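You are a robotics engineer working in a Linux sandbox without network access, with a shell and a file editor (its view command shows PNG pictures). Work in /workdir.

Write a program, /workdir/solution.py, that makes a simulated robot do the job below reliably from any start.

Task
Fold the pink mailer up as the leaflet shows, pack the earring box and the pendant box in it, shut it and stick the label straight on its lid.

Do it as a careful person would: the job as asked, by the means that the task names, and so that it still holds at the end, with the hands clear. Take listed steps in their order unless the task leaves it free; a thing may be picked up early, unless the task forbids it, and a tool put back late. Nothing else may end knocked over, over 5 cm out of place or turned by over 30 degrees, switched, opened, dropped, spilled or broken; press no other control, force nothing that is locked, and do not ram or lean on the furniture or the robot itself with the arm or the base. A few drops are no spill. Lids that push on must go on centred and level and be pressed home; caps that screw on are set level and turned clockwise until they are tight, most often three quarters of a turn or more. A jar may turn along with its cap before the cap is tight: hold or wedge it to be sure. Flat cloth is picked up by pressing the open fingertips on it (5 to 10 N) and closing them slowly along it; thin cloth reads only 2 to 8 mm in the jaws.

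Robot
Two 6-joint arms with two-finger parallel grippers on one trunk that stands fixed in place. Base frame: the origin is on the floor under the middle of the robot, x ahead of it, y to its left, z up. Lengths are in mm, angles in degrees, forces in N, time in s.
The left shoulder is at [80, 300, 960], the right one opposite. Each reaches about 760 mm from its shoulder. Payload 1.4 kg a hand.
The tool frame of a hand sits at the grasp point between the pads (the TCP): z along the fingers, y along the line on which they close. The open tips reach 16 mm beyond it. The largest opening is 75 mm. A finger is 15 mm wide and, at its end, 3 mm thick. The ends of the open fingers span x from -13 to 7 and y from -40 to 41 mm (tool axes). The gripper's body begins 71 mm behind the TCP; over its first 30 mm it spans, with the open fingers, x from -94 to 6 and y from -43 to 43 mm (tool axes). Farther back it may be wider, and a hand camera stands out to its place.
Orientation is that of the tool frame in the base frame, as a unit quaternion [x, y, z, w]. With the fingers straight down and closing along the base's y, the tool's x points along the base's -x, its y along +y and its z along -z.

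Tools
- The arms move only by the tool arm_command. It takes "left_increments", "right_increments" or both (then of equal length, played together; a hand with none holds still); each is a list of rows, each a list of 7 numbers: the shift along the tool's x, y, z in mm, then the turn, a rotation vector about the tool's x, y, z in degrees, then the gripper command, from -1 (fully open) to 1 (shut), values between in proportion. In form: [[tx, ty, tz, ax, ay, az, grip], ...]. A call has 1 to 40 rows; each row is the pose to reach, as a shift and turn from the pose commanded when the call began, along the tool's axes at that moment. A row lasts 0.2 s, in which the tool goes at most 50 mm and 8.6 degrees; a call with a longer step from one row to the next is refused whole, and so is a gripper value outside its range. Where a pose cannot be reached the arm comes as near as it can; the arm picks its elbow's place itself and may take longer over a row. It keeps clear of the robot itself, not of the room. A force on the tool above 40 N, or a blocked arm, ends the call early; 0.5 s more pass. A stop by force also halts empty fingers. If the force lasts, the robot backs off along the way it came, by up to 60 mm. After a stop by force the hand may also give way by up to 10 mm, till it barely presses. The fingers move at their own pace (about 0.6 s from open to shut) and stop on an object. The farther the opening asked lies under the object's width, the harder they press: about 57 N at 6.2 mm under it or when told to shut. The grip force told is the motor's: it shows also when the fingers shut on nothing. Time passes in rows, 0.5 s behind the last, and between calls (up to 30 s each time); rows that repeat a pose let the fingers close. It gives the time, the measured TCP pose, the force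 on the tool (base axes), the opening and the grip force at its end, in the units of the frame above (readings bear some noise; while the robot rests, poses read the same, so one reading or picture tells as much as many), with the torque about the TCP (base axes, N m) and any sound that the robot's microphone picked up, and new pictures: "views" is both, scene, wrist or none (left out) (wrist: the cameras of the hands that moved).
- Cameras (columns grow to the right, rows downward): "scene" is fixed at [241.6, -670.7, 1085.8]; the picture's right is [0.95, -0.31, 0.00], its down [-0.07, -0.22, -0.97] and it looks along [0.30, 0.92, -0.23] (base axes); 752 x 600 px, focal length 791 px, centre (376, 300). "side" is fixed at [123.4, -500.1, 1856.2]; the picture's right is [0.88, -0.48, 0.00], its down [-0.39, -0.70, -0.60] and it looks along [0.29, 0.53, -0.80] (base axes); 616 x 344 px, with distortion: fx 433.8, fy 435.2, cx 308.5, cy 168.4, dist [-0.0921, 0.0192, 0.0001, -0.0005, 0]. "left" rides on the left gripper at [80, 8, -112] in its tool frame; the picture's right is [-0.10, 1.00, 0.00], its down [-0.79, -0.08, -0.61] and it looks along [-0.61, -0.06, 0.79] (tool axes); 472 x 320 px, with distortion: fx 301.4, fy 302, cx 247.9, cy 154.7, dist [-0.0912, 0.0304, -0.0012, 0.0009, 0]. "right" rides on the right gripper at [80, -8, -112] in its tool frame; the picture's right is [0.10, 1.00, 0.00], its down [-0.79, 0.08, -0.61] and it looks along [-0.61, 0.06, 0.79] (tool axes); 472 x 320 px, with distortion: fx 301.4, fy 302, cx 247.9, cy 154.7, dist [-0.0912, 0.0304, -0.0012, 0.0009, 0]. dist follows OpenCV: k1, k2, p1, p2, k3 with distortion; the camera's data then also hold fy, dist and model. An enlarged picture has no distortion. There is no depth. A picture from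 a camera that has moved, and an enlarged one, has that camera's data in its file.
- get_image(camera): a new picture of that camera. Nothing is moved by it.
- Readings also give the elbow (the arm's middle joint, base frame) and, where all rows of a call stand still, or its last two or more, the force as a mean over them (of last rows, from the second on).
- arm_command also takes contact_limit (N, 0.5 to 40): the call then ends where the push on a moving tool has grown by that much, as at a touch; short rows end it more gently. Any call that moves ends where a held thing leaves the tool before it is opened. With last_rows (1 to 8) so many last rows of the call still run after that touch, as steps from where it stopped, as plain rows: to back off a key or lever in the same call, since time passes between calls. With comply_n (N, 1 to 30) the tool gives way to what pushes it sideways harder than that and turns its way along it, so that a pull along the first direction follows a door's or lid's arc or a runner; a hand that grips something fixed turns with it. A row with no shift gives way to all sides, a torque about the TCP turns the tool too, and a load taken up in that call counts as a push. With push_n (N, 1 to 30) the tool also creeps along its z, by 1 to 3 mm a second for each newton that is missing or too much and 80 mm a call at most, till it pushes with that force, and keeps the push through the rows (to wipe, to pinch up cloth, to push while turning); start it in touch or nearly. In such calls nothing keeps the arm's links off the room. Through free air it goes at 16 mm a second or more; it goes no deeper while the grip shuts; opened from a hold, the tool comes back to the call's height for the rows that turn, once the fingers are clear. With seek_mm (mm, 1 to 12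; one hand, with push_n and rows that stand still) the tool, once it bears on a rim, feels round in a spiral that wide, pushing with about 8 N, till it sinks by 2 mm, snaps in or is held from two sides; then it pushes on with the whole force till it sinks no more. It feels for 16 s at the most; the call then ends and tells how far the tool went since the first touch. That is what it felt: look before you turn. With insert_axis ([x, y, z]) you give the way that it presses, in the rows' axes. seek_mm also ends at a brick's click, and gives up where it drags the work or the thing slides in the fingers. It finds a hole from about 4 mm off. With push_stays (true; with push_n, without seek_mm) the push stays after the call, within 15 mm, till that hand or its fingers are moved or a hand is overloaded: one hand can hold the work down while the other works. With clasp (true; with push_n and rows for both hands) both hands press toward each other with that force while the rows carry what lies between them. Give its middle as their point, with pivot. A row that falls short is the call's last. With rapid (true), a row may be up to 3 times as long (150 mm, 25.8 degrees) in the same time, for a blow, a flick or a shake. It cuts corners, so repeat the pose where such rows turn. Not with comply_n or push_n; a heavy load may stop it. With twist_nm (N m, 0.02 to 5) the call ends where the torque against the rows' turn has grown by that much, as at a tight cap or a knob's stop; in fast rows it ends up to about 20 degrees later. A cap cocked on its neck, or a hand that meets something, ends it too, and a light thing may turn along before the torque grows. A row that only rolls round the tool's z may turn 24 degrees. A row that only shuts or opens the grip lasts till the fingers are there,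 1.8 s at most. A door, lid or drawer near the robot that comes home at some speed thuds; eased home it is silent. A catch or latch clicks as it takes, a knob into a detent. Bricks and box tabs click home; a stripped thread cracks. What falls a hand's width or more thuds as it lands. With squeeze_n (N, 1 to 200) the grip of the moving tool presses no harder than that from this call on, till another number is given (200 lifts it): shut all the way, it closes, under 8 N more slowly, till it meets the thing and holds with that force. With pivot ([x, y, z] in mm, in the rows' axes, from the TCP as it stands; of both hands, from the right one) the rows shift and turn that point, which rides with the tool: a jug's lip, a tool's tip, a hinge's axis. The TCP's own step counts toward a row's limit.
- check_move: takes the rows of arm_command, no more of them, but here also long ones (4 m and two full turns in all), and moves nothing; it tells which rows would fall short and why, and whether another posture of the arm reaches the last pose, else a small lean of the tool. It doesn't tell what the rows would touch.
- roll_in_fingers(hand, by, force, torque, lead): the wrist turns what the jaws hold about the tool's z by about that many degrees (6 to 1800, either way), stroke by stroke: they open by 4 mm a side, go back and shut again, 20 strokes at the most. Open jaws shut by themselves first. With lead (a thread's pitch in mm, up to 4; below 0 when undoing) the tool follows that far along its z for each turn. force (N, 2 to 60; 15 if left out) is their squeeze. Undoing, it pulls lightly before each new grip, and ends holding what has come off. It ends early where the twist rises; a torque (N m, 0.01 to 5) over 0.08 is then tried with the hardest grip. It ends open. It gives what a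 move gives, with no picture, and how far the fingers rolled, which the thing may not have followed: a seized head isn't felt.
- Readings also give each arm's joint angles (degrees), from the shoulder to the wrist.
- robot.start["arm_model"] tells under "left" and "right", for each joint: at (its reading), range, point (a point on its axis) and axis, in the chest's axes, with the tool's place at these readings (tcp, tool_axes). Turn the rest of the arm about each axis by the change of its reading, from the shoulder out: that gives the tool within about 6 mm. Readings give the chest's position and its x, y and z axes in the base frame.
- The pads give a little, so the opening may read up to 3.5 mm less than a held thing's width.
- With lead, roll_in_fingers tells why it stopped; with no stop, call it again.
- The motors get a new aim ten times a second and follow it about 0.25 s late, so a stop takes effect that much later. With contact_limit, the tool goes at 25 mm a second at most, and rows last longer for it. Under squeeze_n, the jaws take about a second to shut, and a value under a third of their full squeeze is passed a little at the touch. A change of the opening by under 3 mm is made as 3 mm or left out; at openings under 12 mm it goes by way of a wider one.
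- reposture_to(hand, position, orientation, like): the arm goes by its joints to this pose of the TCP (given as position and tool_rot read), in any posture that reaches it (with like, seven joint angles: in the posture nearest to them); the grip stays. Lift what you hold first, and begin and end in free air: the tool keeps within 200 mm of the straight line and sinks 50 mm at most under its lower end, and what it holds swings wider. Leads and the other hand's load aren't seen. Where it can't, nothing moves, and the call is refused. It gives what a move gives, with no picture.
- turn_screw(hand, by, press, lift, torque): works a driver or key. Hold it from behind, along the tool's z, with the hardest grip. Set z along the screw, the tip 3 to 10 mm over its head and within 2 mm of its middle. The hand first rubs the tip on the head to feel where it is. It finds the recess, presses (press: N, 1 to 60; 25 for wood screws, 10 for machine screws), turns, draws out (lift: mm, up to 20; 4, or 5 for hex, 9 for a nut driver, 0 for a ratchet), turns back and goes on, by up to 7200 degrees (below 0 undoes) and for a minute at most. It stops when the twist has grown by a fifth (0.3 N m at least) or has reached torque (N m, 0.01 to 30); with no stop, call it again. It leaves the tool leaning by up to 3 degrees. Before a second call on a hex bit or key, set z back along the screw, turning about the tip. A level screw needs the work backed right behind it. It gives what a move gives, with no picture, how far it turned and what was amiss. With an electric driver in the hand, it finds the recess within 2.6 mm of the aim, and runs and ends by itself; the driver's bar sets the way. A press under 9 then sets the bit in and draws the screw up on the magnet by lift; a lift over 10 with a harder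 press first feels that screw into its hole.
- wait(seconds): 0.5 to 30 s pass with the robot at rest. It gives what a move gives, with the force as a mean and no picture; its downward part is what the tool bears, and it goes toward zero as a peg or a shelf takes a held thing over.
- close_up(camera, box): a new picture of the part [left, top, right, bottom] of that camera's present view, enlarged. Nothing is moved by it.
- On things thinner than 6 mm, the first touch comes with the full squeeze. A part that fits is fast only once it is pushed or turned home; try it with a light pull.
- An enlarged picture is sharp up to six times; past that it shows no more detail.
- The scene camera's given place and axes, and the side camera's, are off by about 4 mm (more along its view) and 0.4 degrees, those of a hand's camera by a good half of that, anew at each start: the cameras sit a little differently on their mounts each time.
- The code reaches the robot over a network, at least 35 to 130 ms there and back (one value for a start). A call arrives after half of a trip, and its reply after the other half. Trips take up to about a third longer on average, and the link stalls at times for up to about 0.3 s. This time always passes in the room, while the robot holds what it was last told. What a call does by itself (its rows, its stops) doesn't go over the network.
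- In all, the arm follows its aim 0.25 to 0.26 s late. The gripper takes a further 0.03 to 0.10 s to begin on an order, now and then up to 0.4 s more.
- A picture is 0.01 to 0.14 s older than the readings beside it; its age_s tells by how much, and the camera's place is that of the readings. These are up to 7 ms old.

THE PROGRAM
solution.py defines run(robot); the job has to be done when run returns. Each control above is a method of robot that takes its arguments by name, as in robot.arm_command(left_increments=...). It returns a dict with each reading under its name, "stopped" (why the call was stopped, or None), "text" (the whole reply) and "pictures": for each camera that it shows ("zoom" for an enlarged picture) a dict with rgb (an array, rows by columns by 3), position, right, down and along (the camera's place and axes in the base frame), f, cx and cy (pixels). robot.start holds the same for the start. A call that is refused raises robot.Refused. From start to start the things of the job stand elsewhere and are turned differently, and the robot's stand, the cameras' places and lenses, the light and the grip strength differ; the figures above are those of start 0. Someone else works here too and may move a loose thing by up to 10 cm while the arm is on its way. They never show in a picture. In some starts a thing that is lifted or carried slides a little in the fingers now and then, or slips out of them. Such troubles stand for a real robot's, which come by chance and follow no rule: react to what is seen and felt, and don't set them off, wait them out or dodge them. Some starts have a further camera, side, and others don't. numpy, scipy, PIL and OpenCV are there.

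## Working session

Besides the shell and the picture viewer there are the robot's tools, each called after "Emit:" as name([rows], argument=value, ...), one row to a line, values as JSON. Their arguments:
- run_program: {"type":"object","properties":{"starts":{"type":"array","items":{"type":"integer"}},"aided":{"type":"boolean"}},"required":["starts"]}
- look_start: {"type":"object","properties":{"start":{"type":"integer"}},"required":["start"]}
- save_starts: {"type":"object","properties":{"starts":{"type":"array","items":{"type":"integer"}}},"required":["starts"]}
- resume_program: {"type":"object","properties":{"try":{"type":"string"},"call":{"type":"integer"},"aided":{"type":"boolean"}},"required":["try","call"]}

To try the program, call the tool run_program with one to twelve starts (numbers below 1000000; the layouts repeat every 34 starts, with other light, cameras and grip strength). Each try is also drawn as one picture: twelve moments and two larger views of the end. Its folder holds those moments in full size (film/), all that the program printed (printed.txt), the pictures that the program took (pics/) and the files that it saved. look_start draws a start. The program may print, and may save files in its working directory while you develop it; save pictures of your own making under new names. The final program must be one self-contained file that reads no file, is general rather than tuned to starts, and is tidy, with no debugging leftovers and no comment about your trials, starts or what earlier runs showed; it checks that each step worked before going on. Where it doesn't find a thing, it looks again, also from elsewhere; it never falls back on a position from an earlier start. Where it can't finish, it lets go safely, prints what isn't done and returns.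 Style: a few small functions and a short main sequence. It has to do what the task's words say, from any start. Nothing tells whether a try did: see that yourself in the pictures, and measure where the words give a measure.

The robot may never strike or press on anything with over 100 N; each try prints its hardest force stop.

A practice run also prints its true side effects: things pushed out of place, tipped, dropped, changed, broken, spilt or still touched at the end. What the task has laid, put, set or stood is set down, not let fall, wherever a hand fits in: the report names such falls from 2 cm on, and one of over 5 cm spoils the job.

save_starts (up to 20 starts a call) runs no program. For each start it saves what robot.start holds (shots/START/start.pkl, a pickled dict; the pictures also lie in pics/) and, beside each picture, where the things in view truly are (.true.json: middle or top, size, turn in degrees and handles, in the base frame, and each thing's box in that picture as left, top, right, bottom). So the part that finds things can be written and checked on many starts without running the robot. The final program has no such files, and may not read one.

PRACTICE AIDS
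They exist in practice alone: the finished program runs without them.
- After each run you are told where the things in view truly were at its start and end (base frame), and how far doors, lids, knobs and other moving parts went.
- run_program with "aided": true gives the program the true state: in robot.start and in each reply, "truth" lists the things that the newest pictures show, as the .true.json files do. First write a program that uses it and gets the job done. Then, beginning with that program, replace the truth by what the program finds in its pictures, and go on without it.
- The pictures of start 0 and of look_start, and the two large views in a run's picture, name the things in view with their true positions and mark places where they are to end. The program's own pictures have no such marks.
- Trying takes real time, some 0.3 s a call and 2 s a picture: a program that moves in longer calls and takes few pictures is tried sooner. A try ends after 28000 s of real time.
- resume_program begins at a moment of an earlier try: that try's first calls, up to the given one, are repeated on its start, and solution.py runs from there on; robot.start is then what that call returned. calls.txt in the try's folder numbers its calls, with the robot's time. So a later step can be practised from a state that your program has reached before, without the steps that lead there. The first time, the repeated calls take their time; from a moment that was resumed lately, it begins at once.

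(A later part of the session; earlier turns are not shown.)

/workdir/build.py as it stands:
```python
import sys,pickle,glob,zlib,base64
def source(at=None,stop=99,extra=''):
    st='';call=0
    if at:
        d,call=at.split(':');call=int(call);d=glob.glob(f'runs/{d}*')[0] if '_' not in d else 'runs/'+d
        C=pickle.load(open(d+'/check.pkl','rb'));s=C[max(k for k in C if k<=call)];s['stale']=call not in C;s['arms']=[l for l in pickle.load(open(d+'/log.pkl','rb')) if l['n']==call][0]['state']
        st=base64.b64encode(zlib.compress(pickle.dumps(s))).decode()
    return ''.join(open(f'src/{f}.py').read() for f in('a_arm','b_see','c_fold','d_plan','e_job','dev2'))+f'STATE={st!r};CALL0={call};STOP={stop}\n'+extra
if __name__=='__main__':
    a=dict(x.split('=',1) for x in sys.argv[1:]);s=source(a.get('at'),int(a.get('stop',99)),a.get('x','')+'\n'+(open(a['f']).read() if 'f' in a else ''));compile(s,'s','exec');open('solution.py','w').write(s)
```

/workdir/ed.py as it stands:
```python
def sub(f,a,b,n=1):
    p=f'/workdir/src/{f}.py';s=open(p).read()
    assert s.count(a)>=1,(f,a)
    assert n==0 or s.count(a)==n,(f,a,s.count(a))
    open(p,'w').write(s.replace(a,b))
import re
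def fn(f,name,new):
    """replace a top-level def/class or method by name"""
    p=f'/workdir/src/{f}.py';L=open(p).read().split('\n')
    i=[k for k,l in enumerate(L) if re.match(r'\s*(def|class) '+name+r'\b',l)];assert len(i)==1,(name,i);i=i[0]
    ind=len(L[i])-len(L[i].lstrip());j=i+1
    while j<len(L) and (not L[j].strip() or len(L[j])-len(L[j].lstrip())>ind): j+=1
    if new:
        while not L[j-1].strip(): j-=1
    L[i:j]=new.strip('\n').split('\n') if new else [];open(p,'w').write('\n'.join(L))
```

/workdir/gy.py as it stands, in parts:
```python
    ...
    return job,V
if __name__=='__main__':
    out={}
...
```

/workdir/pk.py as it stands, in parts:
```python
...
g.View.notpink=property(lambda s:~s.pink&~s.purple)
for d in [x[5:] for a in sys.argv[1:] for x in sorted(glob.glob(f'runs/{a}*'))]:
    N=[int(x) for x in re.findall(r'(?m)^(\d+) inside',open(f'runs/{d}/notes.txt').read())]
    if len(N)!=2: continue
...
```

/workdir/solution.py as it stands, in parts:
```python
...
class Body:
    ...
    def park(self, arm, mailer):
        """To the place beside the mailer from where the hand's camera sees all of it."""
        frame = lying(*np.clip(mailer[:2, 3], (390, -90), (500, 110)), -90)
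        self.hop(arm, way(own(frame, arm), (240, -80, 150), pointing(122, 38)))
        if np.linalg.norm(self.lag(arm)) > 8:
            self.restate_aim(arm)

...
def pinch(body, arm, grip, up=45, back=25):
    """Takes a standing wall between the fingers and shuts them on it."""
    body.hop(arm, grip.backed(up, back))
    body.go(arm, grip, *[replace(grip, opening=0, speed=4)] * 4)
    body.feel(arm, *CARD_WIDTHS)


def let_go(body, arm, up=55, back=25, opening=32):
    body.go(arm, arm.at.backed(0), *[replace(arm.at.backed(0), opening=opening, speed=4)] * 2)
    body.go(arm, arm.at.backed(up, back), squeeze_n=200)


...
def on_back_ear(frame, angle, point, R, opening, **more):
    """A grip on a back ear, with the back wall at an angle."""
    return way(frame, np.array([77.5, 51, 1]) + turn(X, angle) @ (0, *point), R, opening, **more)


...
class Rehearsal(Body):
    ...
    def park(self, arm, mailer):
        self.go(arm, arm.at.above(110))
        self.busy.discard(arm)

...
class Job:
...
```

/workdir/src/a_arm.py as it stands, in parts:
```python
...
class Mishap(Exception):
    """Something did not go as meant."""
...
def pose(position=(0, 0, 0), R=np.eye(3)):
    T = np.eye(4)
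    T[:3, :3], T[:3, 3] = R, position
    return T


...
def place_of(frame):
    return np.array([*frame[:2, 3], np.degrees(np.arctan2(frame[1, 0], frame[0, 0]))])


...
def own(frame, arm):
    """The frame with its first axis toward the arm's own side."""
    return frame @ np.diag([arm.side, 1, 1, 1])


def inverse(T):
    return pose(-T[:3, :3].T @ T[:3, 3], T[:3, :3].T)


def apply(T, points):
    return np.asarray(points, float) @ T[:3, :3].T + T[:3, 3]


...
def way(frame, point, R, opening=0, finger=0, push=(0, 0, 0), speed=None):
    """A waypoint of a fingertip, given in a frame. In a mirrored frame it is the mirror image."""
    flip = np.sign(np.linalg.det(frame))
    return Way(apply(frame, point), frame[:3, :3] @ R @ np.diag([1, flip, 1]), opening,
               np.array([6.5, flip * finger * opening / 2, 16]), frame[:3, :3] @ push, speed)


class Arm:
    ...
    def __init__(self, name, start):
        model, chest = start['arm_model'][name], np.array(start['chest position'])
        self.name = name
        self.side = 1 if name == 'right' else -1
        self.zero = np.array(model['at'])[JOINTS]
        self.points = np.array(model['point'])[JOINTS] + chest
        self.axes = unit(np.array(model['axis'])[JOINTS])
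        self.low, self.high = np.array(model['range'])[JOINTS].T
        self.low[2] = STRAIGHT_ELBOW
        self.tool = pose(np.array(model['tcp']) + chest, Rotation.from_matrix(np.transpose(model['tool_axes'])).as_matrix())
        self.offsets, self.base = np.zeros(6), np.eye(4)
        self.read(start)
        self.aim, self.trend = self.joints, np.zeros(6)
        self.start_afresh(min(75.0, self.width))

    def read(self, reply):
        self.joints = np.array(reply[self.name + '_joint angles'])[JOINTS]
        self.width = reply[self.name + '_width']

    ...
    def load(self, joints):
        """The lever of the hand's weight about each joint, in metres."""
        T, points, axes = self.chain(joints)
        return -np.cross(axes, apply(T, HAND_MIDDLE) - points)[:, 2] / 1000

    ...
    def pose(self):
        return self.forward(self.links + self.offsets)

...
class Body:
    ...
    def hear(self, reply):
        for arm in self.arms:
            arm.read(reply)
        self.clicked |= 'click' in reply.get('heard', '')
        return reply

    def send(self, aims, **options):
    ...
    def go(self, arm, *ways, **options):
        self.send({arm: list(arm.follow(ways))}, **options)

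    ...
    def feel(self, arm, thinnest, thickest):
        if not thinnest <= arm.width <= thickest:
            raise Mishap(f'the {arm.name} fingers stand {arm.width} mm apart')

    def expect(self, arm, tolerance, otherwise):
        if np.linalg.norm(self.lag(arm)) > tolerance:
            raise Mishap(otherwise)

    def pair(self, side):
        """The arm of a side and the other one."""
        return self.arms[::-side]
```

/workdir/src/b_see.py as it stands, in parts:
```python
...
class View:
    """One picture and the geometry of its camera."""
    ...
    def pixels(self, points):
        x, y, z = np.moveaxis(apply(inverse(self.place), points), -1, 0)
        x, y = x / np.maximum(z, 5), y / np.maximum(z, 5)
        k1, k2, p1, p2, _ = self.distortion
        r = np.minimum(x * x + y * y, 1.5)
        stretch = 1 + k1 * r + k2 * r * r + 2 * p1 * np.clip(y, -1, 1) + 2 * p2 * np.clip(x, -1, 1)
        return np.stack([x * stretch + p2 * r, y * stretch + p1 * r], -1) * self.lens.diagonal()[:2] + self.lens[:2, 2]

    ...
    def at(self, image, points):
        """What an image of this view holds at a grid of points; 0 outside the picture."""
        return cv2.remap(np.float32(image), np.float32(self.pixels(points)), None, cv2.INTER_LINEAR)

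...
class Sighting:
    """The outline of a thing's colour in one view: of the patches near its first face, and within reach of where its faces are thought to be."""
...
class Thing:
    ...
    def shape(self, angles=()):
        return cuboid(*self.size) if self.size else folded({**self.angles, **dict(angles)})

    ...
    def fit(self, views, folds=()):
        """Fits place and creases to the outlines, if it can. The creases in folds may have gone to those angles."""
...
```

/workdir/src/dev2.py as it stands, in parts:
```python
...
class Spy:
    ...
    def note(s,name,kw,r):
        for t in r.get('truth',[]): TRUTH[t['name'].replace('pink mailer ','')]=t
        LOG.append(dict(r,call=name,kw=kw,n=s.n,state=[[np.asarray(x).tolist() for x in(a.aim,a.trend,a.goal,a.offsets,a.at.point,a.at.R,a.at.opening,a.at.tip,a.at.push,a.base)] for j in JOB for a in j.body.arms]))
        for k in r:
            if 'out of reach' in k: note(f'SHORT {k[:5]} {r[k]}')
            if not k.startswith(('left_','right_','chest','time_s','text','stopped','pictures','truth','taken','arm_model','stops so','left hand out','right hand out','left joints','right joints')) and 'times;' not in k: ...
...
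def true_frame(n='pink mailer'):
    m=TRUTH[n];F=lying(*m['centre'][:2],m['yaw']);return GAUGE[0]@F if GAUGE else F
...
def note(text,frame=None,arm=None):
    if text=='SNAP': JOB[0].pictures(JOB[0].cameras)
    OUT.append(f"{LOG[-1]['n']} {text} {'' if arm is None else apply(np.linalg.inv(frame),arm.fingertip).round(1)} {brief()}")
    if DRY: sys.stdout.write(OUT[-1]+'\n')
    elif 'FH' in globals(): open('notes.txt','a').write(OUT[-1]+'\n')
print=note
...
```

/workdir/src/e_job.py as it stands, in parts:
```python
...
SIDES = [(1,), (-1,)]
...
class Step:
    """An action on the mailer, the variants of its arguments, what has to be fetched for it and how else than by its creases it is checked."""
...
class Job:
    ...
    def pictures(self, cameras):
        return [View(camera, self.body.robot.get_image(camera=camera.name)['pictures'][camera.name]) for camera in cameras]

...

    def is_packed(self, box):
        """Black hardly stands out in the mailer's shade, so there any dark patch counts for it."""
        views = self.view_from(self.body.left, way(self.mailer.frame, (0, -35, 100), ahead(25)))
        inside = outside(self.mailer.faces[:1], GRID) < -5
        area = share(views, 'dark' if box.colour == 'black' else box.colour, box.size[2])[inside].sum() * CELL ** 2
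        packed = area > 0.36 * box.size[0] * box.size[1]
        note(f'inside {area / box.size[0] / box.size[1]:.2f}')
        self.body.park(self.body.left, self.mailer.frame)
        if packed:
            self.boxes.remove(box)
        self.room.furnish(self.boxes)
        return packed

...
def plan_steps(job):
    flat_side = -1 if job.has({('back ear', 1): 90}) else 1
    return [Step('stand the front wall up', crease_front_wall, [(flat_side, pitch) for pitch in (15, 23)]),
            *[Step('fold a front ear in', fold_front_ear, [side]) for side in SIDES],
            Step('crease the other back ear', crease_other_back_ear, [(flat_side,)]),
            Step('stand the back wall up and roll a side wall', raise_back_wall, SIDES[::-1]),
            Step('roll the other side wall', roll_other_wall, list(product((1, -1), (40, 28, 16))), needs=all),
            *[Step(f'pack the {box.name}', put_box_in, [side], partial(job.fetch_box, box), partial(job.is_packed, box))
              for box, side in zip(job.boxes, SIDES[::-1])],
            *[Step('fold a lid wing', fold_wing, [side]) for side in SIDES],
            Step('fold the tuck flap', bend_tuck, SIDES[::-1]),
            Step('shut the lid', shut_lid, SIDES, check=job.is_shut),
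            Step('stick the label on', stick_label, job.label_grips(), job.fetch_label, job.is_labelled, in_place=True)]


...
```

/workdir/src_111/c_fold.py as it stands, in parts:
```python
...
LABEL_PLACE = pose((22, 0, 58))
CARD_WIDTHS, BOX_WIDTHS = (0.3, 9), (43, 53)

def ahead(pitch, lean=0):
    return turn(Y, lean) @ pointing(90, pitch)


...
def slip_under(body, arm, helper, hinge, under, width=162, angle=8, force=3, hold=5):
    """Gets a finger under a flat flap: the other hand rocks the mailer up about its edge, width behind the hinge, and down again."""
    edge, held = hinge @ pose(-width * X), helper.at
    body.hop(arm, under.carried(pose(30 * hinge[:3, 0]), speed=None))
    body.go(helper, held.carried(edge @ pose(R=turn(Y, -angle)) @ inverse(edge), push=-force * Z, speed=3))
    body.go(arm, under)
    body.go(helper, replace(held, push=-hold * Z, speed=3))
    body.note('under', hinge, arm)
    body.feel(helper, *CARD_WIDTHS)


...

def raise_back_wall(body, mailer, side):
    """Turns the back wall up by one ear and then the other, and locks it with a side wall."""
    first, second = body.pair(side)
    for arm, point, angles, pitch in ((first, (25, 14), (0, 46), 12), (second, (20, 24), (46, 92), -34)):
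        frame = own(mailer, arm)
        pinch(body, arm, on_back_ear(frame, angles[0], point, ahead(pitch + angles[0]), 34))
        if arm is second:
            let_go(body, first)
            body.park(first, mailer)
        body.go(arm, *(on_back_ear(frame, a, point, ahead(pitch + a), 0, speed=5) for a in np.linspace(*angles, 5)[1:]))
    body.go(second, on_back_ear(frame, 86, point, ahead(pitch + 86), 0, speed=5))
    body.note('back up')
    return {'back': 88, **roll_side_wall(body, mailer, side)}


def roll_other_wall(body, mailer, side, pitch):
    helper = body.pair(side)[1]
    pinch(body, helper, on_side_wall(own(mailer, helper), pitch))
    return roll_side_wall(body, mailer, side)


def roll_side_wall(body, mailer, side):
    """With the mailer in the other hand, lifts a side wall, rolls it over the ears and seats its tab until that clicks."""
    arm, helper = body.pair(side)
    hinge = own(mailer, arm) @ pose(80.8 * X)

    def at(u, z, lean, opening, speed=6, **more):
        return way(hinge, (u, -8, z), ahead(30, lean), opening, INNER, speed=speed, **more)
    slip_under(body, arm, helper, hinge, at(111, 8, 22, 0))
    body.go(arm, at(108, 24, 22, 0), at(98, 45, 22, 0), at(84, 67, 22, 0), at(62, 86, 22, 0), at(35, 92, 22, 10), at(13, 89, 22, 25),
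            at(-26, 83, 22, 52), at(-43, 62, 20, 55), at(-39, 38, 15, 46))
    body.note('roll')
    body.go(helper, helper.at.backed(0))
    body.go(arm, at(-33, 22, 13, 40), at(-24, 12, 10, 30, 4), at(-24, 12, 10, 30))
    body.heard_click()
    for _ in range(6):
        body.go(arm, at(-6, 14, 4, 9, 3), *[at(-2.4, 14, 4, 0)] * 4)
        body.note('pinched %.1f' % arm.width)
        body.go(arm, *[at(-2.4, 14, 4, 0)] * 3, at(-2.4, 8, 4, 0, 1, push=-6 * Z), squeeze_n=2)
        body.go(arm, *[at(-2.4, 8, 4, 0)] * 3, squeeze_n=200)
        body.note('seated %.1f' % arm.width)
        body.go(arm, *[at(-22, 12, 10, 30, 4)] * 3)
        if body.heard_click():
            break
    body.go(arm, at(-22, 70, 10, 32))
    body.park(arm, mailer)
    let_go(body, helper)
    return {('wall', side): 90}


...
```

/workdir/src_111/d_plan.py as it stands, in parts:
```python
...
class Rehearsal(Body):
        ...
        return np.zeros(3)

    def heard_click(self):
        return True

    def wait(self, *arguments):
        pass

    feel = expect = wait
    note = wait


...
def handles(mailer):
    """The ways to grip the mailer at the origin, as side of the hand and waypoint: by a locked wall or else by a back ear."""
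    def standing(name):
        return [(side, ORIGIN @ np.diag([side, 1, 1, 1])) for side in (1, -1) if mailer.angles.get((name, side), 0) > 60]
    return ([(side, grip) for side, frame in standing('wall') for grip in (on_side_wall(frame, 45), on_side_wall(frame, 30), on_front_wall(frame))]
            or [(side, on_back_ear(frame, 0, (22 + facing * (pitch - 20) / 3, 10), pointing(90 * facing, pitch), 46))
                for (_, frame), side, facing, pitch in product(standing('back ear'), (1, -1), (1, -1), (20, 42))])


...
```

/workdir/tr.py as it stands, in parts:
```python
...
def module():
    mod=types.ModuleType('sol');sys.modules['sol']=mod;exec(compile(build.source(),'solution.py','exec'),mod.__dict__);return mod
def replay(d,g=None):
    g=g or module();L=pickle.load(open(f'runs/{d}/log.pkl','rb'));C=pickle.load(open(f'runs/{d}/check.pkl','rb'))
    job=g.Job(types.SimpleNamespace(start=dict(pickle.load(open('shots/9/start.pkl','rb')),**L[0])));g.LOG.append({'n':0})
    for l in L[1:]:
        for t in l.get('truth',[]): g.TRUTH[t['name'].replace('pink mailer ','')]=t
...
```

```bash
cd /workdir && python - <<'EOF'
from ed import *
import re
sub('a_arm',"""        self.offsets, self.base = np.zeros(6), np.eye(4)
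""","""        self.offsets, self.base, self.slackened = np.zeros(6), np.eye(4), False
""")
sub('a_arm',"""        for arm in self.arms:
            arm.read(reply)
""","""        for arm in self.arms:
            slack = reply[arm.name + '_width'] > arm.width + 0.7 and reply[arm.name + '_grip_force'] < 3
            arm.slackened = arm.at.opening == 0 and (arm.slackened or slack)
            arm.read(reply)
""")
sub('a_arm',"""    def expect(self, arm, tolerance, otherwise):
""","""    def feel_card(self, arm):
        self.feel(arm, 0.3, 9)
        if arm.slackened:
            raise Mishap(f'the card slid in the {arm.name} fingers')

    def expect(self, arm, tolerance, otherwise):
""")
for f in('c_fold','e_job'):
    s=open(f'src/{f}.py').read();s=re.sub(r'feel\((\w+), \*CARD_WIDTHS\)',r'feel_card(\1)',s);open(f'src/{f}.py','w').write(s)
sub('c_fold',"CARD_WIDTHS, BOX_WIDTHS = (0.3, 9), (43, 53)","BOX_WIDTHS = (43, 53)")
sub('d_plan',"feel = expect = wait","feel = feel_card = expect = wait")
sub('c_fold',"""    body.go(arm, under)
""","""    body.feel_card(helper)
    body.go(arm, under)
""")
sub('c_fold','''def raise_back_wall(body, mailer, side):
    """Turns the back wall up by one ear and then the other, and locks it with a side wall."""''','''def raise_back_wall(body, mailer, side, start):
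    """Turns the back wall up from the angle start by one ear and then the other, and locks it with a side wall."""''')
sub('c_fold',"(25, 14), (0, 46), 12)","(25, 14), (start, 46), 12)")
sub('c_fold',"""        if arm is second:
""","""        if arm is second:
            body.feel_card(first)
""")
sub('e_job',"""            Step('stand the back wall up and roll a side wall', raise_back_wall, SIDES[::-1]),""","""            Step('stand the back wall up and roll a side wall', lambda *rest: raise_back_wall(*rest, job.mailer.seen.get('back', 0)), SIDES[::-1]),""")
sub('d_plan','''by a locked wall or else by a back ear."""''','''by a locked wall or an ear of the flat back wall."""''')
sub('d_plan',"""(1, -1), (1, -1), (20, 42))])""","""(1, -1), (1, -1), (20, 42))
                if mailer.seen.get('back', 0) < 15])""")
EOF
grep -n "CARD_WIDTHS" src/*.py *.py | head; cat > sk2.py <<'EOF'
import sys,glob,pickle,re,numpy as np
for d in sorted(sum([glob.glob(f'runs/{a}_*') for a in sys.argv[1:]],[])):
    try: L=pickle.load(open(d+'/log.pkl','rb'))
    except OSError: continue
    S=[(int(a),b) for a,b in re.findall(r'(?m)^(\d+) ((?:crease|stand|fold|roll the|pack|shut the|stick|slide|aside)[a-z ]+) [\[\d]',open(d+'/notes.txt').read())];o=[];prev=None
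    for l in L[1:]:
        if 'left_width' not in l: continue
        for k,h in enumerate(('left','right')):
            if prev and l['state'][k][6]==0 and l[h+'_grip_force']<3 and l[h+'_width']>prev[h+'_width']+.7 and l['kw'].get('squeeze_n')!=2:
                o.append(f"{l['n']} {h[0]} w{prev[h+'_width']}>{l[h+'_width']} g{l[h+'_grip_force']} {[s for n,s in S if n<l['n']][-1:]}")
        prev=l
    if o: print(d[5:],o,flush=True)
EOF
timeout 560 python sk2.py '09?' '1??' | cut -c1-220; python build.py at=113_start224:174 stop=6 x="TRIES=4"
```

```text
solution.py:692:CARD_WIDTHS, BOX_WIDTHS = (0.3, 9), (43, 53)
solution.py:712:    body.feel(arm, *CARD_WIDTHS)
solution.py:746:    body.feel(helper, *CARD_WIDTHS)
solution.py:820:    body.feel(helper, *CARD_WIDTHS)
solution.py:1347:            self.body.feel(arm, *CARD_WIDTHS)
101_start45 ["244 l w1.1>2.5 g1.0 ['stand the back wall up and roll a side wall']"]
113_start224 ["184 l w1.2>3.0 g1.6 ['stand the back wall up and roll a side wall']"]
```

Emit:
resume_program(try="113_start224", call=174, aided=true)

```text
start 224: the program ran to its end; ended at 1098 s after 276 calls; force stops 0; side effects: mailer right back ear is still touched; mailer left back ear is still touched; mailer left inner is still touched; picture: runs/114_start224/film.png
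truly, at the start (base frame, mm): pink mailer middle [470.0, -91.0, 741.0], turned -108.0 degrees; earring box middle [510.0, 180.0, 749.0], turned 92.0 degrees; pink mailer inside top [474.0, -92.0, 742.0], turned -108.0 degrees; pendant box middle [641.0, 80.0, 749.0], turned -117.0 degrees; label middle [522.0, -400.0, 802.0], turned -92.0 degrees; pink mailer left front ear middle [428.0, 29.0, 741.0], turned to -0.0 degrees (shut 90.0, open 0.0); pink mailer right front ear middle [364.0, -162.0, 741.0], turned to -0.0 degrees (shut 90.0, open 0.0); pink mailer front wall middle [395.0, -66.0, 741.0], turned to 0.0 degrees (shut 90.0, open 0.0); pink mailer right outer wall middle [435.0, -195.0, 741.0], turned to -0.0 degrees (shut 90.0, open 0.0); pink mailer right wall top middle [425.0, -225.0, 741.0], turned to -0.0 degrees (shut 90.0, open 0.0); pink mailer left wall top middle [515.0, 43.0, 741.0], turned to -0.0 degrees (shut 90.0, open 0.0); pink mailer left outer wall middle [505.0, 13.0, 741.0], turned to -0.0 degrees (shut 90.0, open 0.0); pink mailer left inner wall middle [525.0, 72.0, 741.0], turned to -0.0 degrees (shut 90.0, open 0.0); pink mailer right inner wall middle [416.0, -254.0, 741.0], turned to -0.0 degrees (shut 90.0, open 0.0); daisy clay bead middle [485.0, 270.0, 748.0], turned -90.0 degrees; pink mailer right back ear middle [512.0, -211.0, 741.0], turned to 0.0 degrees (shut 90.0, open 0.0)
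truly, at the end (base frame, mm): pink mailer middle [391.0, -54.0, 741.0], turned -81.0 degrees; earring box middle [413.0, 339.0, 749.0], turned 59.0 degrees; pink mailer inside top [395.0, -54.0, 742.0], turned -81.0 degrees; pendant box middle [393.0, 457.0, 749.0], turned -109.0 degrees; label middle [522.0, -400.0, 802.0], turned -92.0 degrees; pink mailer right back ear middle [456.0, -122.0, 776.0], turned to 92.8 degrees (shut 90.0, open 0.0); pink mailer left back ear middle [435.0, 52.0, 769.0], turned to 32.4 degrees (shut 90.0, open 0.0); pink mailer left inner wall middle [371.0, 67.0, 769.0], turned to 55.1 degrees (shut 90.0, open 0.0); pink mailer right outer wall middle [408.0, -159.0, 755.0], turned to 27.7 degrees (shut 90.0, open 0.0); pink mailer right inner wall middle [410.0, -175.0, 797.0], turned to 67.5 degrees (shut 90.0, open 0.0); pink mailer left outer wall middle [373.0, 54.0, 741.0], turned to 0.7 degrees (shut 90.0, open 0.0); pink mailer left wall top middle [368.0, 83.0, 744.0], turned to 71.6 degrees (shut 90.0, open 0.0); pink mailer right wall top middle [412.0, -186.0, 770.0], turned to 22.5 degrees (shut 90.0, open 0.0); pink mailer right front ear middle [371.0, -142.0, 771.0], turned to 76.1 degrees (shut 90.0, open 0.0); pink mailer left lid wing middle [500.0, 59.0, 820.0], turned to 0.2 degrees (shut 90.0, open 0.0); pink mailer back wall middle [461.0, -43.0, 762.0], turned to 46.6 degrees (shut 90.0, open 0.0)
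truly, parts that move: pink mailer left front ear turns from 90 (shut) to 0 (open) degrees: -0 at the start, -75.2 to 172.1 on the way, 88.5 at the end; pink mailer right front ear turns from 90 (shut) to 0 (open) degrees: -0 at the start, -75.2 to 172.1 on the way, 76.1 at the end; pink mailer front wall turns from 90 (shut) to 0 (open) degrees: 0 at the start, 0 to 162.7 on the way, 82.2 at the end; pink mailer right outer wall turns from 90 (shut) to 0 (open) degrees: -0 at the start, -2.2 to 91 on the way, 27.7 at the end; pink mailer right wall top turns from 90 (shut) to 0 (open) degrees: -0 at the start, -1.8 to 56.5 on the way, 22.5 at the end; pink mailer left wall top turns from 90 (shut) to 0 (open) degrees: -0 at the start, -0.1 to 74.6 on the way, 71.6 at the end; pink mailer left outer wall turns from 90 (shut) to 0 (open) degrees: -0 at the start, -0.1 to 90.7 on the way, 0.7 at the end; pink mailer left inner wall turns from 90 (shut) to 0 (open) degrees: -0 at the start, -0.1 to 109.8 on the way, 55.1 at the end
450 GAVE UP stand the back wall up and roll a side wall
```

```bash
cd /workdir && cut -c1-170 runs/114_start224/notes.txt | grep -v "seated\|pinched" | head -50
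```

```text
174 go  lFE91 rFE91 rBE91
174 stand the back wall up and roll a side wall 0.06 [1]  M445,24,-111
184 back up  F91 B56 lBE89 M438,25,-111
188 under [124.  -12.9   1.3] lBE86 rO3 M441,23,-106
189 roll  lBE90 rFE114 rBE100 rO91 rT37 rI64 M437,30,-109
224 fit pink 600 172  B22 rBE77 rO51 rT23 rI68 M429,18,-111
224 fit pink 600 170  
239 fit pink 1492 382  
239 err [ 0.5 -3.4  0.1] B~-0/22 rO~44/51  
239 stand the back wall up and roll a side wall: the pictures do not show it done  
250 fit pink 600 186  
250 fit pink 600 181  
265 fit pink 1483 397  
265 err [ 0.3 -3.2  0.1] B~-0/22  
265 room here 0.31 best 0.06 of 1000  
265 slide left [ 426.   19. -110.] [426. -11. -95.]  
278 fit pink 600 216  M424,-13,-97
278 fit pink 600 229  
293 fit pink 1618 395  
293 err [-0.2 -3.5  0.7] B~-0/22  
293 stand the back wall up and roll a side wall 0.06 [1]  
303 back up  B67 lFE88 rBE92 rO43 M406,-20,-94
307 under [110.2  -9.    9.1] 
308 roll  rBE143 rO80 rT36 rI77
343 fit pink 600 336  B28 lFE84 M401,-40,-86
343 fit pink 600 302  
358 fit pink 1641 457  
358 err [ 0.7 -5.6  0.3] F~93/78 B~-0/28  
358 stand the back wall up and roll a side wall: the pictures do not show it done  
369 fit pink 600 264  
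369 fit pink 600 262  
384 fit pink 1579 401  
384 err [ 1.2 -5.4  0.5] F~102/78 B~-0/28  
384 stand the back wall up and roll a side wall 0.06 [-1]  
394 back up  B84 lBE90 rBE93 rO35 M399,-41,-82
398 under [112.2  -8.    8.1] B87 lO9 lT5 lI4 rO28 rI71 M393,-45,-86
399 roll  lFE97 lBE97 lO91 lT74 lI37
434 fit pink 600 7  B40 lO51 lT40 lI65 rO38 rT16 rI57 M387,-42,-82
434 err [ 1.2 -0.3  0.5] F~92/82  
434 stand the back wall up and roll a side wall: the pictures do not show it done  
445 fit pink 600 17  
445 err [ 1.6 -1.8  0.6] F~92/82  
445 stand the back wall up and roll a side wall 0.06 [1]  
450 stand the back wall up and roll a side wall: the left fingers stand 12.0 mm apart  B47 lBE32 lO1 lT72 lI55 rBE93 rO28 rT22 rI68 M389,-54,-82
450 GAVE UP stand the back wall up and roll a side wall  
```

```bash
cd /workdir && python tr.py 114_start224 179 190 | cut -c1-170; python - <<'EOF'
import pickle
for d in('113_start224','114_start224'):
    L=pickle.load(open(f'/workdir/runs/{d}/log.pkl','rb'))
    print([(l['n'],l['time_s'],len(l['kw'].get('left_increments',[]))) for l in L if 182<=l['n']<=188])
    print([l['text'] for l in L if l['n']==184][0][:900])
EOF
```

```text
179 arm l[-78.9  49.   29.6] want[-78.  50.  32.] w1.2 g51.5 f[-0.  2.  3.]  
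180 arm r[78.1 59.  27.7] want[77. 60. 29.] w32.2 g0.1 f[ 1. -0.  2.]  
181 arm r[76.1 38.9 98.7] want[76. 40. 97.] w32.2 g0.2 f[ 2.  1. -3.]  
182 arm r[253.1  11.9 150.7] want[252.  12. 150.] w0.0 g38.9 f[-3.  4.  0.]  
183 arm l[-78.5  43.   30. ] want[-79.  36.  20.] w1.2 g50.7 f[-1. -1.  5.] B63 M435,26,-111 
184 arm l[-79.7  46.   33. ] want[-79.  35.  23.] w1.2 g51.5 f[-0.  1. -3.] B56 M438,25,-111 
185 arm r[221.1  -0.9   8. ] want[221.   1.   8.] w0.0 g39.5 f[1. 1. 3.]  
186 arm l[-83.5  47.   31.2] want[-81.  40.  23.] w1.2 g51.3 f[0. 3. 4.] lBE82 lO3 M441,21,-105 
187 arm r[199.9 -29.2   2.3] want[188. -24.   8.] w0.0 g39.1 f[ 5. -2.  2.]  
188 arm l[-79.8  45.1  30.4] want[-77.  39.  23.] w1.2 g50.8 f[-1.  1.  3.] lBE86 rO3 
189 arm r[37.   3.3 55.3] want[45.  0. 38.] w46.0 g0.7 f[ 7. -4.  8.] lBE90 rFE114 rBE100 rO91 rT37 rI64 M437,30,-109 
190 arm l[-78.2  46.8  31.6] want[-73.  40.  23.] w1.2 g51.3 f[-2. -0. -2.]  
[(182, 463.3, 0), (183, 466.9, 14), (184, 467.9, 2), (185, 473.8, 0), (186, 474.9, 2), (187, 476.7, 0), (188, 477.8, 2)]
time_s: 467.9
left_position: [502.9, 90.7, 787.8]
left_tool_rot: [0.173, 0.873, -0.086, 0.448]
left_wrist_force: [-0.9, -0.3, -0.2]
left_torque: [0.03, -0.02, -0.01]
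left_width: 3.0
left_grip_force: 1.6
left_joint angles: [26.3, 36.7, 0.0, 122.5, -33.3, 93.5, 2.1]
left_elbow: [218.9, 220.8, 1172.0]
right_position: [361.5, -215.7, 906.1]
right_tool_rot: [-0.262, 0.905, 0.108, 0.316]
right_wrist_force: [2.9, 1.9, 0.2]
right_torque: [-0.02, -0.05, -0.07]
right_width: 0.0
right_grip_force: 39.3
right_joint angles: [9.8, -10.5, 0.0, 136.9, 17.4, 74.5, -17.4]
right_elbow: [32.1, -305.0, 1219.9]
left joints allow a turn about the tool's z of: [120.0, -110.0]
chest position: [0.0, 0.1, 960.0]
chest axes: [[1.0, 0.0, 0.0], [0.0, 1.0, 0.0], [0.0, 0.0, 1.0]]
[(182, 463.5, 0), (183, 467.0, 14), (184, 468.1, 2), (185, 473.7, 0), (186, 474.8, 2), (187, 476.5, 0), (188, 477.5, 2)]
time_s: 468.1
left_position: [504.9, 87.3, 788.3]
left_tool_rot: [0.176, 0.871, -0.09, 0.449]
left_wrist_force: [1.1, 0.1, -2.6]
left_torque: [0.05, 0.01, -0.03]
left_width: 1.2
left_grip_force: 51.5
left_joint angles: [26.3, 37.1, 0.0, 121.8, -33.3, 92.9, 1.9]
left_elbow: [221.2, 221.0, 1170.9]
right_position: [362.5, -217.8, 906.5]
right_tool_rot: [-0.26, 0.906, 0.107, 0.317]
right_wrist_force: [3.8, 1.2, -0.2]
right_torque: [0.0, -0.07, -0.03]
right_width: 0.0
right_grip_force: 39.3
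right_joint angles: [9.3, -10.5, 0.0, 136.8, 17.5, 74.3, -17.6]
right_elbow: [32.1, -305.1, 1220.0]
left joints allow a turn about the tool's z of: [120.0, -110.0]
chest position: [0.0, 0.1, 960.0]
chest axes: [[1.0, 0.0, 0.0], [0.0, 1.0, 0.0], [0.0, 0.0, 1.0]]
```

```bash
cd /workdir && python - <<'EOF'
from ed import *
import re
# readings catch a slack grip only by luck: go back to the plain width check and look instead
sub('a_arm',"""        self.offsets, self.base, self.slackened = np.zeros(6), np.eye(4), False
""","""        self.offsets, self.base = np.zeros(6), np.eye(4)
""")
sub('a_arm',"""            slack = reply[arm.name + '_width'] > arm.width + 0.7 and reply[arm.name + '_grip_force'] < 3
            arm.slackened = arm.at.opening == 0 and (arm.slackened or slack)
""","")
sub('a_arm',"""    def feel_card(self, arm):
        self.feel(arm, 0.3, 9)
        if arm.slackened:
            raise Mishap(f'the card slid in the {arm.name} fingers')
""","""    def verify(self, check, otherwise):
        if not check():
            raise Mishap(otherwise)
""")
sub('c_fold',"""    body.feel_card(helper)
    body.go(arm, under)
""","""    body.go(arm, under)
""")
sub('c_fold',"""            body.feel_card(first)
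""","")
for f in('c_fold','e_job'):
    s=open(f'src/{f}.py').read();s=re.sub(r'feel_card\((\w+)\)',r'feel(\1, *CARD_WIDTHS)',s);open(f'src/{f}.py','w').write(s)
sub('c_fold',"BOX_WIDTHS = (43, 53)","CARD_WIDTHS, BOX_WIDTHS = (0.3, 9), (43, 53)")
sub('d_plan',"feel = feel_card = expect = wait","feel = verify = expect = wait")
sub('c_fold','def raise_back_wall(body, mailer, side, start):','def raise_back_wall(body, mailer, side, start, is_upright):')
sub('c_fold',"""    body.note('back up')
""","""    body.note('back up')
    slip_under_wall(body, mailer, side)
    body.verify(partial(is_upright, first), 'the back wall has sunk back')
""")
sub('c_fold',"""pitch))
    return roll_side_wall(body, mailer, side)
""","""pitch))
    slip_under_wall(body, mailer, side)
    return roll_side_wall(body, mailer, side)


def slip_under_wall(body, mailer, side):
    arm, helper = body.pair(side)
    hinge = own(mailer, arm) @ pose(80.8 * X)
    slip_under(body, arm, helper, hinge, way(hinge, (111, -8, 8), ahead(30, 22), speed=6))
""")
sub('c_fold',"""    slip_under(body, arm, helper, hinge, at(111, 8, 22, 0))
""","")
sub('c_fold','With the mailer in the other hand, lifts a side wall, rolls it','From under a side wall, with the mailer in the other hand, rolls it')
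sub('e_job',"""            Step('stand the back wall up and roll a side wall', lambda *rest: raise_back_wall(*rest, job.mailer.seen.get('back', 0)), SIDES[::-1]),""","""            Step('stand the back wall up and roll a side wall',
                 lambda *first: raise_back_wall(*first, job.mailer.seen.get('back', 0), job.is_upright), SIDES[::-1]),""")
sub('e_job',"""    def is_packed(self, box):
""",'''    def is_upright(self, arm):
        """The back wall counts as upright unless the fixed camera and that of the free hand show otherwise."""
        mailer = replace(self.mailer, angles=dict(self.mailer.angles))
        found = mailer.fit(self.pictures([camera for camera in self.cameras if camera.arm in (arm, None)]), {'back': 88})
        note(f"upright {found} {mailer.seen.get('back', -1):.1f} {TRUTH.get('back wall', {}).get('now')}")
        return not found or mailer.seen['back'] > 78

    def is_packed(self, box):
''')
EOF
python build.py at=113_start224:174 stop=5 x="TRIES=3"
```

```text
(no output)
```

Emit:
resume_program(try="113_start224", call=174, aided=true)

```text
start 224: the program ran to its end; ended at 521 s after 32 calls; force stops 0; side effects: none; picture: runs/115_start224/film.png
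truly, at the start (base frame, mm): pink mailer middle [470.0, -91.0, 741.0], turned -108.0 degrees; earring box middle [510.0, 180.0, 749.0], turned 92.0 degrees; pink mailer inside top [474.0, -92.0, 742.0], turned -108.0 degrees; pendant box middle [641.0, 80.0, 749.0], turned -117.0 degrees; label middle [522.0, -400.0, 802.0], turned -92.0 degrees; pink mailer left front ear middle [428.0, 29.0, 741.0], turned to -0.0 degrees (shut 90.0, open 0.0); pink mailer right front ear middle [364.0, -162.0, 741.0], turned to -0.0 degrees (shut 90.0, open 0.0); pink mailer front wall middle [395.0, -66.0, 741.0], turned to 0.0 degrees (shut 90.0, open 0.0); pink mailer right outer wall middle [435.0, -195.0, 741.0], turned to -0.0 degrees (shut 90.0, open 0.0); pink mailer right wall top middle [425.0, -225.0, 741.0], turned to -0.0 degrees (shut 90.0, open 0.0); pink mailer left wall top middle [515.0, 43.0, 741.0], turned to -0.0 degrees (shut 90.0, open 0.0); pink mailer left outer wall middle [505.0, 13.0, 741.0], turned to -0.0 degrees (shut 90.0, open 0.0); pink mailer left inner wall middle [525.0, 72.0, 741.0], turned to -0.0 degrees (shut 90.0, open 0.0); pink mailer right inner wall middle [416.0, -254.0, 741.0], turned to -0.0 degrees (shut 90.0, open 0.0); daisy clay bead middle [485.0, 270.0, 748.0], turned -90.0 degrees; pink mailer right back ear middle [512.0, -211.0, 741.0], turned to 0.0 degrees (shut 90.0, open 0.0)
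truly, at the end (base frame, mm): pink mailer middle [449.0, 21.0, 741.0], turned -109.0 degrees; earring box middle [413.0, 339.0, 749.0], turned 59.0 degrees; pink mailer inside top [453.0, 20.0, 742.0], turned -109.0 degrees; pendant box middle [393.0, 457.0, 749.0], turned -109.0 degrees; label middle [522.0, -400.0, 802.0], turned -92.0 degrees; pink mailer right lid wing middle [470.0, -86.0, 850.0], turned to 1.2 degrees (shut 90.0, open 0.0); daisy clay bead middle [485.0, 270.0, 748.0], turned -90.0 degrees; pink mailer right wall top middle [423.0, -53.0, 799.0], turned to 89.4 degrees (shut 90.0, open 0.0); brass spacer bead middle [485.0, 330.0, 744.0], turned -90.0 degrees; pink mailer right outer wall middle [422.0, -55.0, 770.0], turned to 89.5 degrees (shut 90.0, open 0.0); pink mailer right inner wall middle [424.0, -51.0, 771.0], turned to 89.9 degrees (shut 90.0, open 0.0); pink mailer right back ear middle [451.0, -63.0, 769.0], turned to 89.4 degrees (shut 90.0, open 0.0); pink mailer right front ear middle [396.0, -44.0, 768.0], turned to 89.5 degrees (shut 90.0, open 0.0); pink mailer left front ear middle [448.0, 104.0, 768.0], turned to 91.1 degrees (shut 90.0, open 0.0); pink mailer left inner wall middle [506.0, 183.0, 741.0], turned to 0.0 degrees (shut 90.0, open 0.0); pen finial middle [475.0, 400.0, 747.0], turned -90.0 degrees
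truly, parts that move: pink mailer left front ear turns from 90 (shut) to 0 (open) degrees: -0 at the start, -0 to 91.3 on the way, 91.1 at the end; pink mailer right front ear turns from 90 (shut) to 0 (open) degrees: -0 at the start, -0 to 91.1 on the way, 89.5 at the end; pink mailer front wall turns from 90 (shut) to 0 (open) degrees: 0 at the start, 0 to 91.1 on the way, 91.1 at the end; pink mailer right outer wall turns from 90 (shut) to 0 (open) degrees: -0 at the start, -1.5 to 90.4 on the way, 89.5 at the end; pink mailer right wall top turns from 90 (shut) to 0 (open) degrees: -0 at the start, -0 to 102.9 on the way, 89.4 at the end; pink mailer left wall top turns from 90 (shut) to 0 (open) degrees: -0 at the start, -0 to -0 on the way, 0 at the end; pink mailer left outer wall turns from 90 (shut) to 0 (open) degrees: -0 at the start, -0 to 7.3 on the way, -0 at the end; pink mailer left inner wall turns from 90 (shut) to 0 (open) degrees: -0 at the start, -0 to -0 on the way, 0 at the end
206 DONE
```

```bash
cd /workdir && cut -c1-170 runs/115_start224/notes.txt | head -40
```

```text
174 go  lFE91 rFE91 rBE91
174 stand the back wall up and roll a side wall 0.06 [1]  M445,24,-111
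184 back up  F91 B85 lBE88 M454,18,-109
188 under [116.4 -10.7   5.2] rO8 rT4 rI4 M450,22,-107
190 fit pink 219 62  
190 upright False -1.0 86.6  
191 roll  rO90 rT102 rI12
194 pinched 5.8  rT76 rI105 M448,21,-110
195 !! heard click  rT89 rI92
196 seated 5.8  
206 fit pink 600 3  
206 err [-0.3 -0.9  0.1]   
206 DONE  
```

```bash
cd /workdir && cat > up.py <<'EOF'
"""python up.py RUN... : the check that the back wall is upright"""
import sys,glob,pickle,numpy as np,tr,re,cv2
g=tr.module()
def moments(d):
    N=[int(n) for n in re.findall(r'(?m)^(\d+) upright',open(f'runs/{d}/notes.txt').read())];V=[];g.TRUTH.clear()
    B=[int(n) for n in re.findall(r'(?m)^(\d+) stand the back wall up and roll a side wall \d',open(f'runs/{d}/notes.txt').read())]
    for _,job,l in tr.replay(d,g):
        if l['n']-1 in B: F=g.true_frame()
        if l['call']=='get_image' and any(0<=e-l['n']<2 for e in N):
            c=[c for c in job.cameras if c.name==l['kw']['camera']][0];V.append(g.View(c,l['pictures'][c.name]))
        if l['n'] in N: job.mailer.frame=F;yield job,V;V=[]
if __name__=='__main__':
  T=[]
  for d in [x[5:] for a in sys.argv[1:] for x in sorted(glob.glob(f'runs/{a}*'))]:
    for job,V in moments(d):
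        faces=g.apply(g.true_frame(),job.mailer.shape({'back':g.TRUTH['back wall']['now']}));row=[]
        for v in V:
            im=np.uint8(v.rgb.clip(0,255)).copy()
            for p in v.pixels(faces): cv2.polylines(im,[np.int32(p.clip(-9e3,9e3))],True,(0,255,0))
            for p in g.Sighting(v,'pink',faces,25).pixels: cv2.circle(im,tuple(np.int32(p)),1,(255,255,0),-1)
            row.append(cv2.resize(im,(int(im.shape[1]*300/im.shape[0]),300),interpolation=cv2.INTER_AREA))
        T.append(np.hstack(row))
  if len(T)>1: T+=[0*T[0]]*(len(T)%2);T=[np.hstack(T[k:k+2]) for k in range(0,len(T),2)]
  cv2.imwrite('v/a.png',np.vstack(T)[...,::-1])
EOF
python up.py 115
```

```text
(no output)
```

View /workdir/v/a.png

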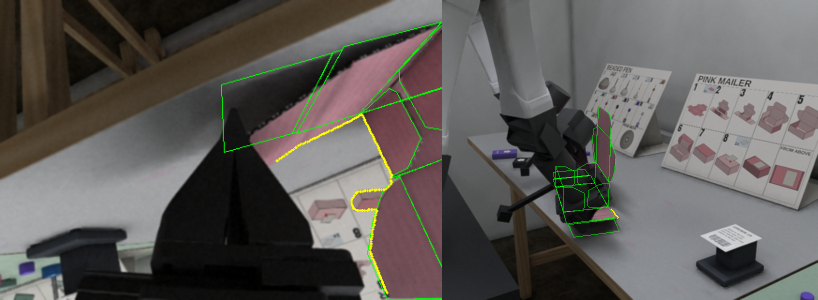

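```bash
cd /workdir && cat > up2.py <<'EOF'
from up import *
for d in [x[5:] for a in sys.argv[1:] for x in sorted(glob.glob(f'runs/{a}*'))]:
    for job,V in moments(d):
        o=[];free=max(job.body.arms,key=lambda a:abs(g.apply(g.inverse(g.true_frame()),a.fingertip)[0]))
        for name,W in(('free+scene',[v for v in V if v.camera.arm in(free,None)]),('all',V)):
            m=g.replace(job.mailer,angles=dict(job.mailer.angles),seen={});ok=m.fit(W,{'back':88,('wall',free.side):6})
            o.append(f"{name} {' '.join(g.OUT[-1].split()[3:5])} B{m.seen.get('back',-1):.1f} e{g.place_of(g.inverse(g.true_frame())@m.frame).round(0)}")
        print(d,free.name,g.TRUTH['back wall']['now'],' | '.join(o),flush=True)
EOF
python up2.py 115
```

```text
115_start224 right 86.6 free+scene 219 35 B88.5 e[-2.  4. -1.] | all 219 35 B88.5 e[-2.  4. -1.]
```

```bash
cd /workdir && cat build.py | head -30; cat > x4.py <<'EOF'
TRIES=5;CAP=[]
def raise_back_wall(body, mailer, side, start, is_upright):
    first, second = body.pair(side);top,hold=92,86
    if type(body) is Body and not CAP:
        CAP.append([(92,50),(63,56),(92,62),(92,68),(92,72),(92,76)][int(abs(mailer[0,3])*1000)%6]);top,hold=CAP[0];note(f'cap {CAP}')
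    for arm, point, angles, pitch in ((first, (25, 14), (start, 46), 12), (second, (20, 24), (46, top), -34)):
        frame = own(mailer, arm)
        pinch(body, arm, on_back_ear(frame, angles[0], point, ahead(pitch + angles[0]), 34))
        if arm is second:
            let_go(body, first)
            body.park(first, mailer)
        body.go(arm, *(on_back_ear(frame, a, point, ahead(pitch + a), 0, speed=5) for a in np.linspace(*angles, 5)[1:]))
    body.go(second, *(on_back_ear(frame, a, point, ahead(pitch + a), 0, speed=5) for a in np.linspace(top,hold,2+(top-hold)//12)[1:]))
    body.note('back up')
    slip_under_wall(body, mailer, side)
    body.verify(partial(is_upright, first), 'the back wall has sunk back')
    return {'back': 88, **roll_side_wall(body, mailer, side)}
def is_upright(self, arm):
    self.pictures(self.cameras);CAP.append(0)
    note(f"upright {TRUTH.get('back wall', {}).get('now')}")
    return len(CAP)>2 and TRUTH['back wall']['now']>79
Job.is_upright=is_upright
EOF
sed -i "s/any(0<=e-l\['n'\]<2 for e in N)/any(0<=e-l['n']<3 for e in N)/" up.py; python build.py f=x4.py stop=6 && tail -5 solution.py
```

```text
import sys,pickle,glob,zlib,base64
def source(at=None,stop=99,extra=''):
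    st='';call=0
    if at:
        d,call=at.split(':');call=int(call);d=glob.glob(f'runs/{d}*')[0] if '_' not in d else 'runs/'+d
        C=pickle.load(open(d+'/check.pkl','rb'));s=C[max(k for k in C if k<=call)];s['stale']=call not in C;s['arms']=[l for l in pickle.load(open(d+'/log.pkl','rb')) if l['n']==call][0]['state']
        st=base64.b64encode(zlib.compress(pickle.dumps(s))).decode()
    return ''.join(open(f'src/{f}.py').read() for f in('a_arm','b_see','c_fold','d_plan','e_job','dev2'))+f'STATE={st!r};CALL0={call};STOP={stop}\n'+extra
if __name__=='__main__':
    a=dict(x.split('=',1) for x in sys.argv[1:]);s=source(a.get('at'),int(a.get('stop',99)),a.get('x','')+'\n'+(open(a['f']).read() if 'f' in a else ''));compile(s,'s','exec');open('solution.py','w').write(s)
def is_upright(self, arm):
    self.pictures(self.cameras);CAP.append(0)
    note(f"upright {TRUTH.get('back wall', {}).get('now')}")
    return len(CAP)>2 and TRUTH['back wall']['now']>79
Job.is_upright=is_upright
```

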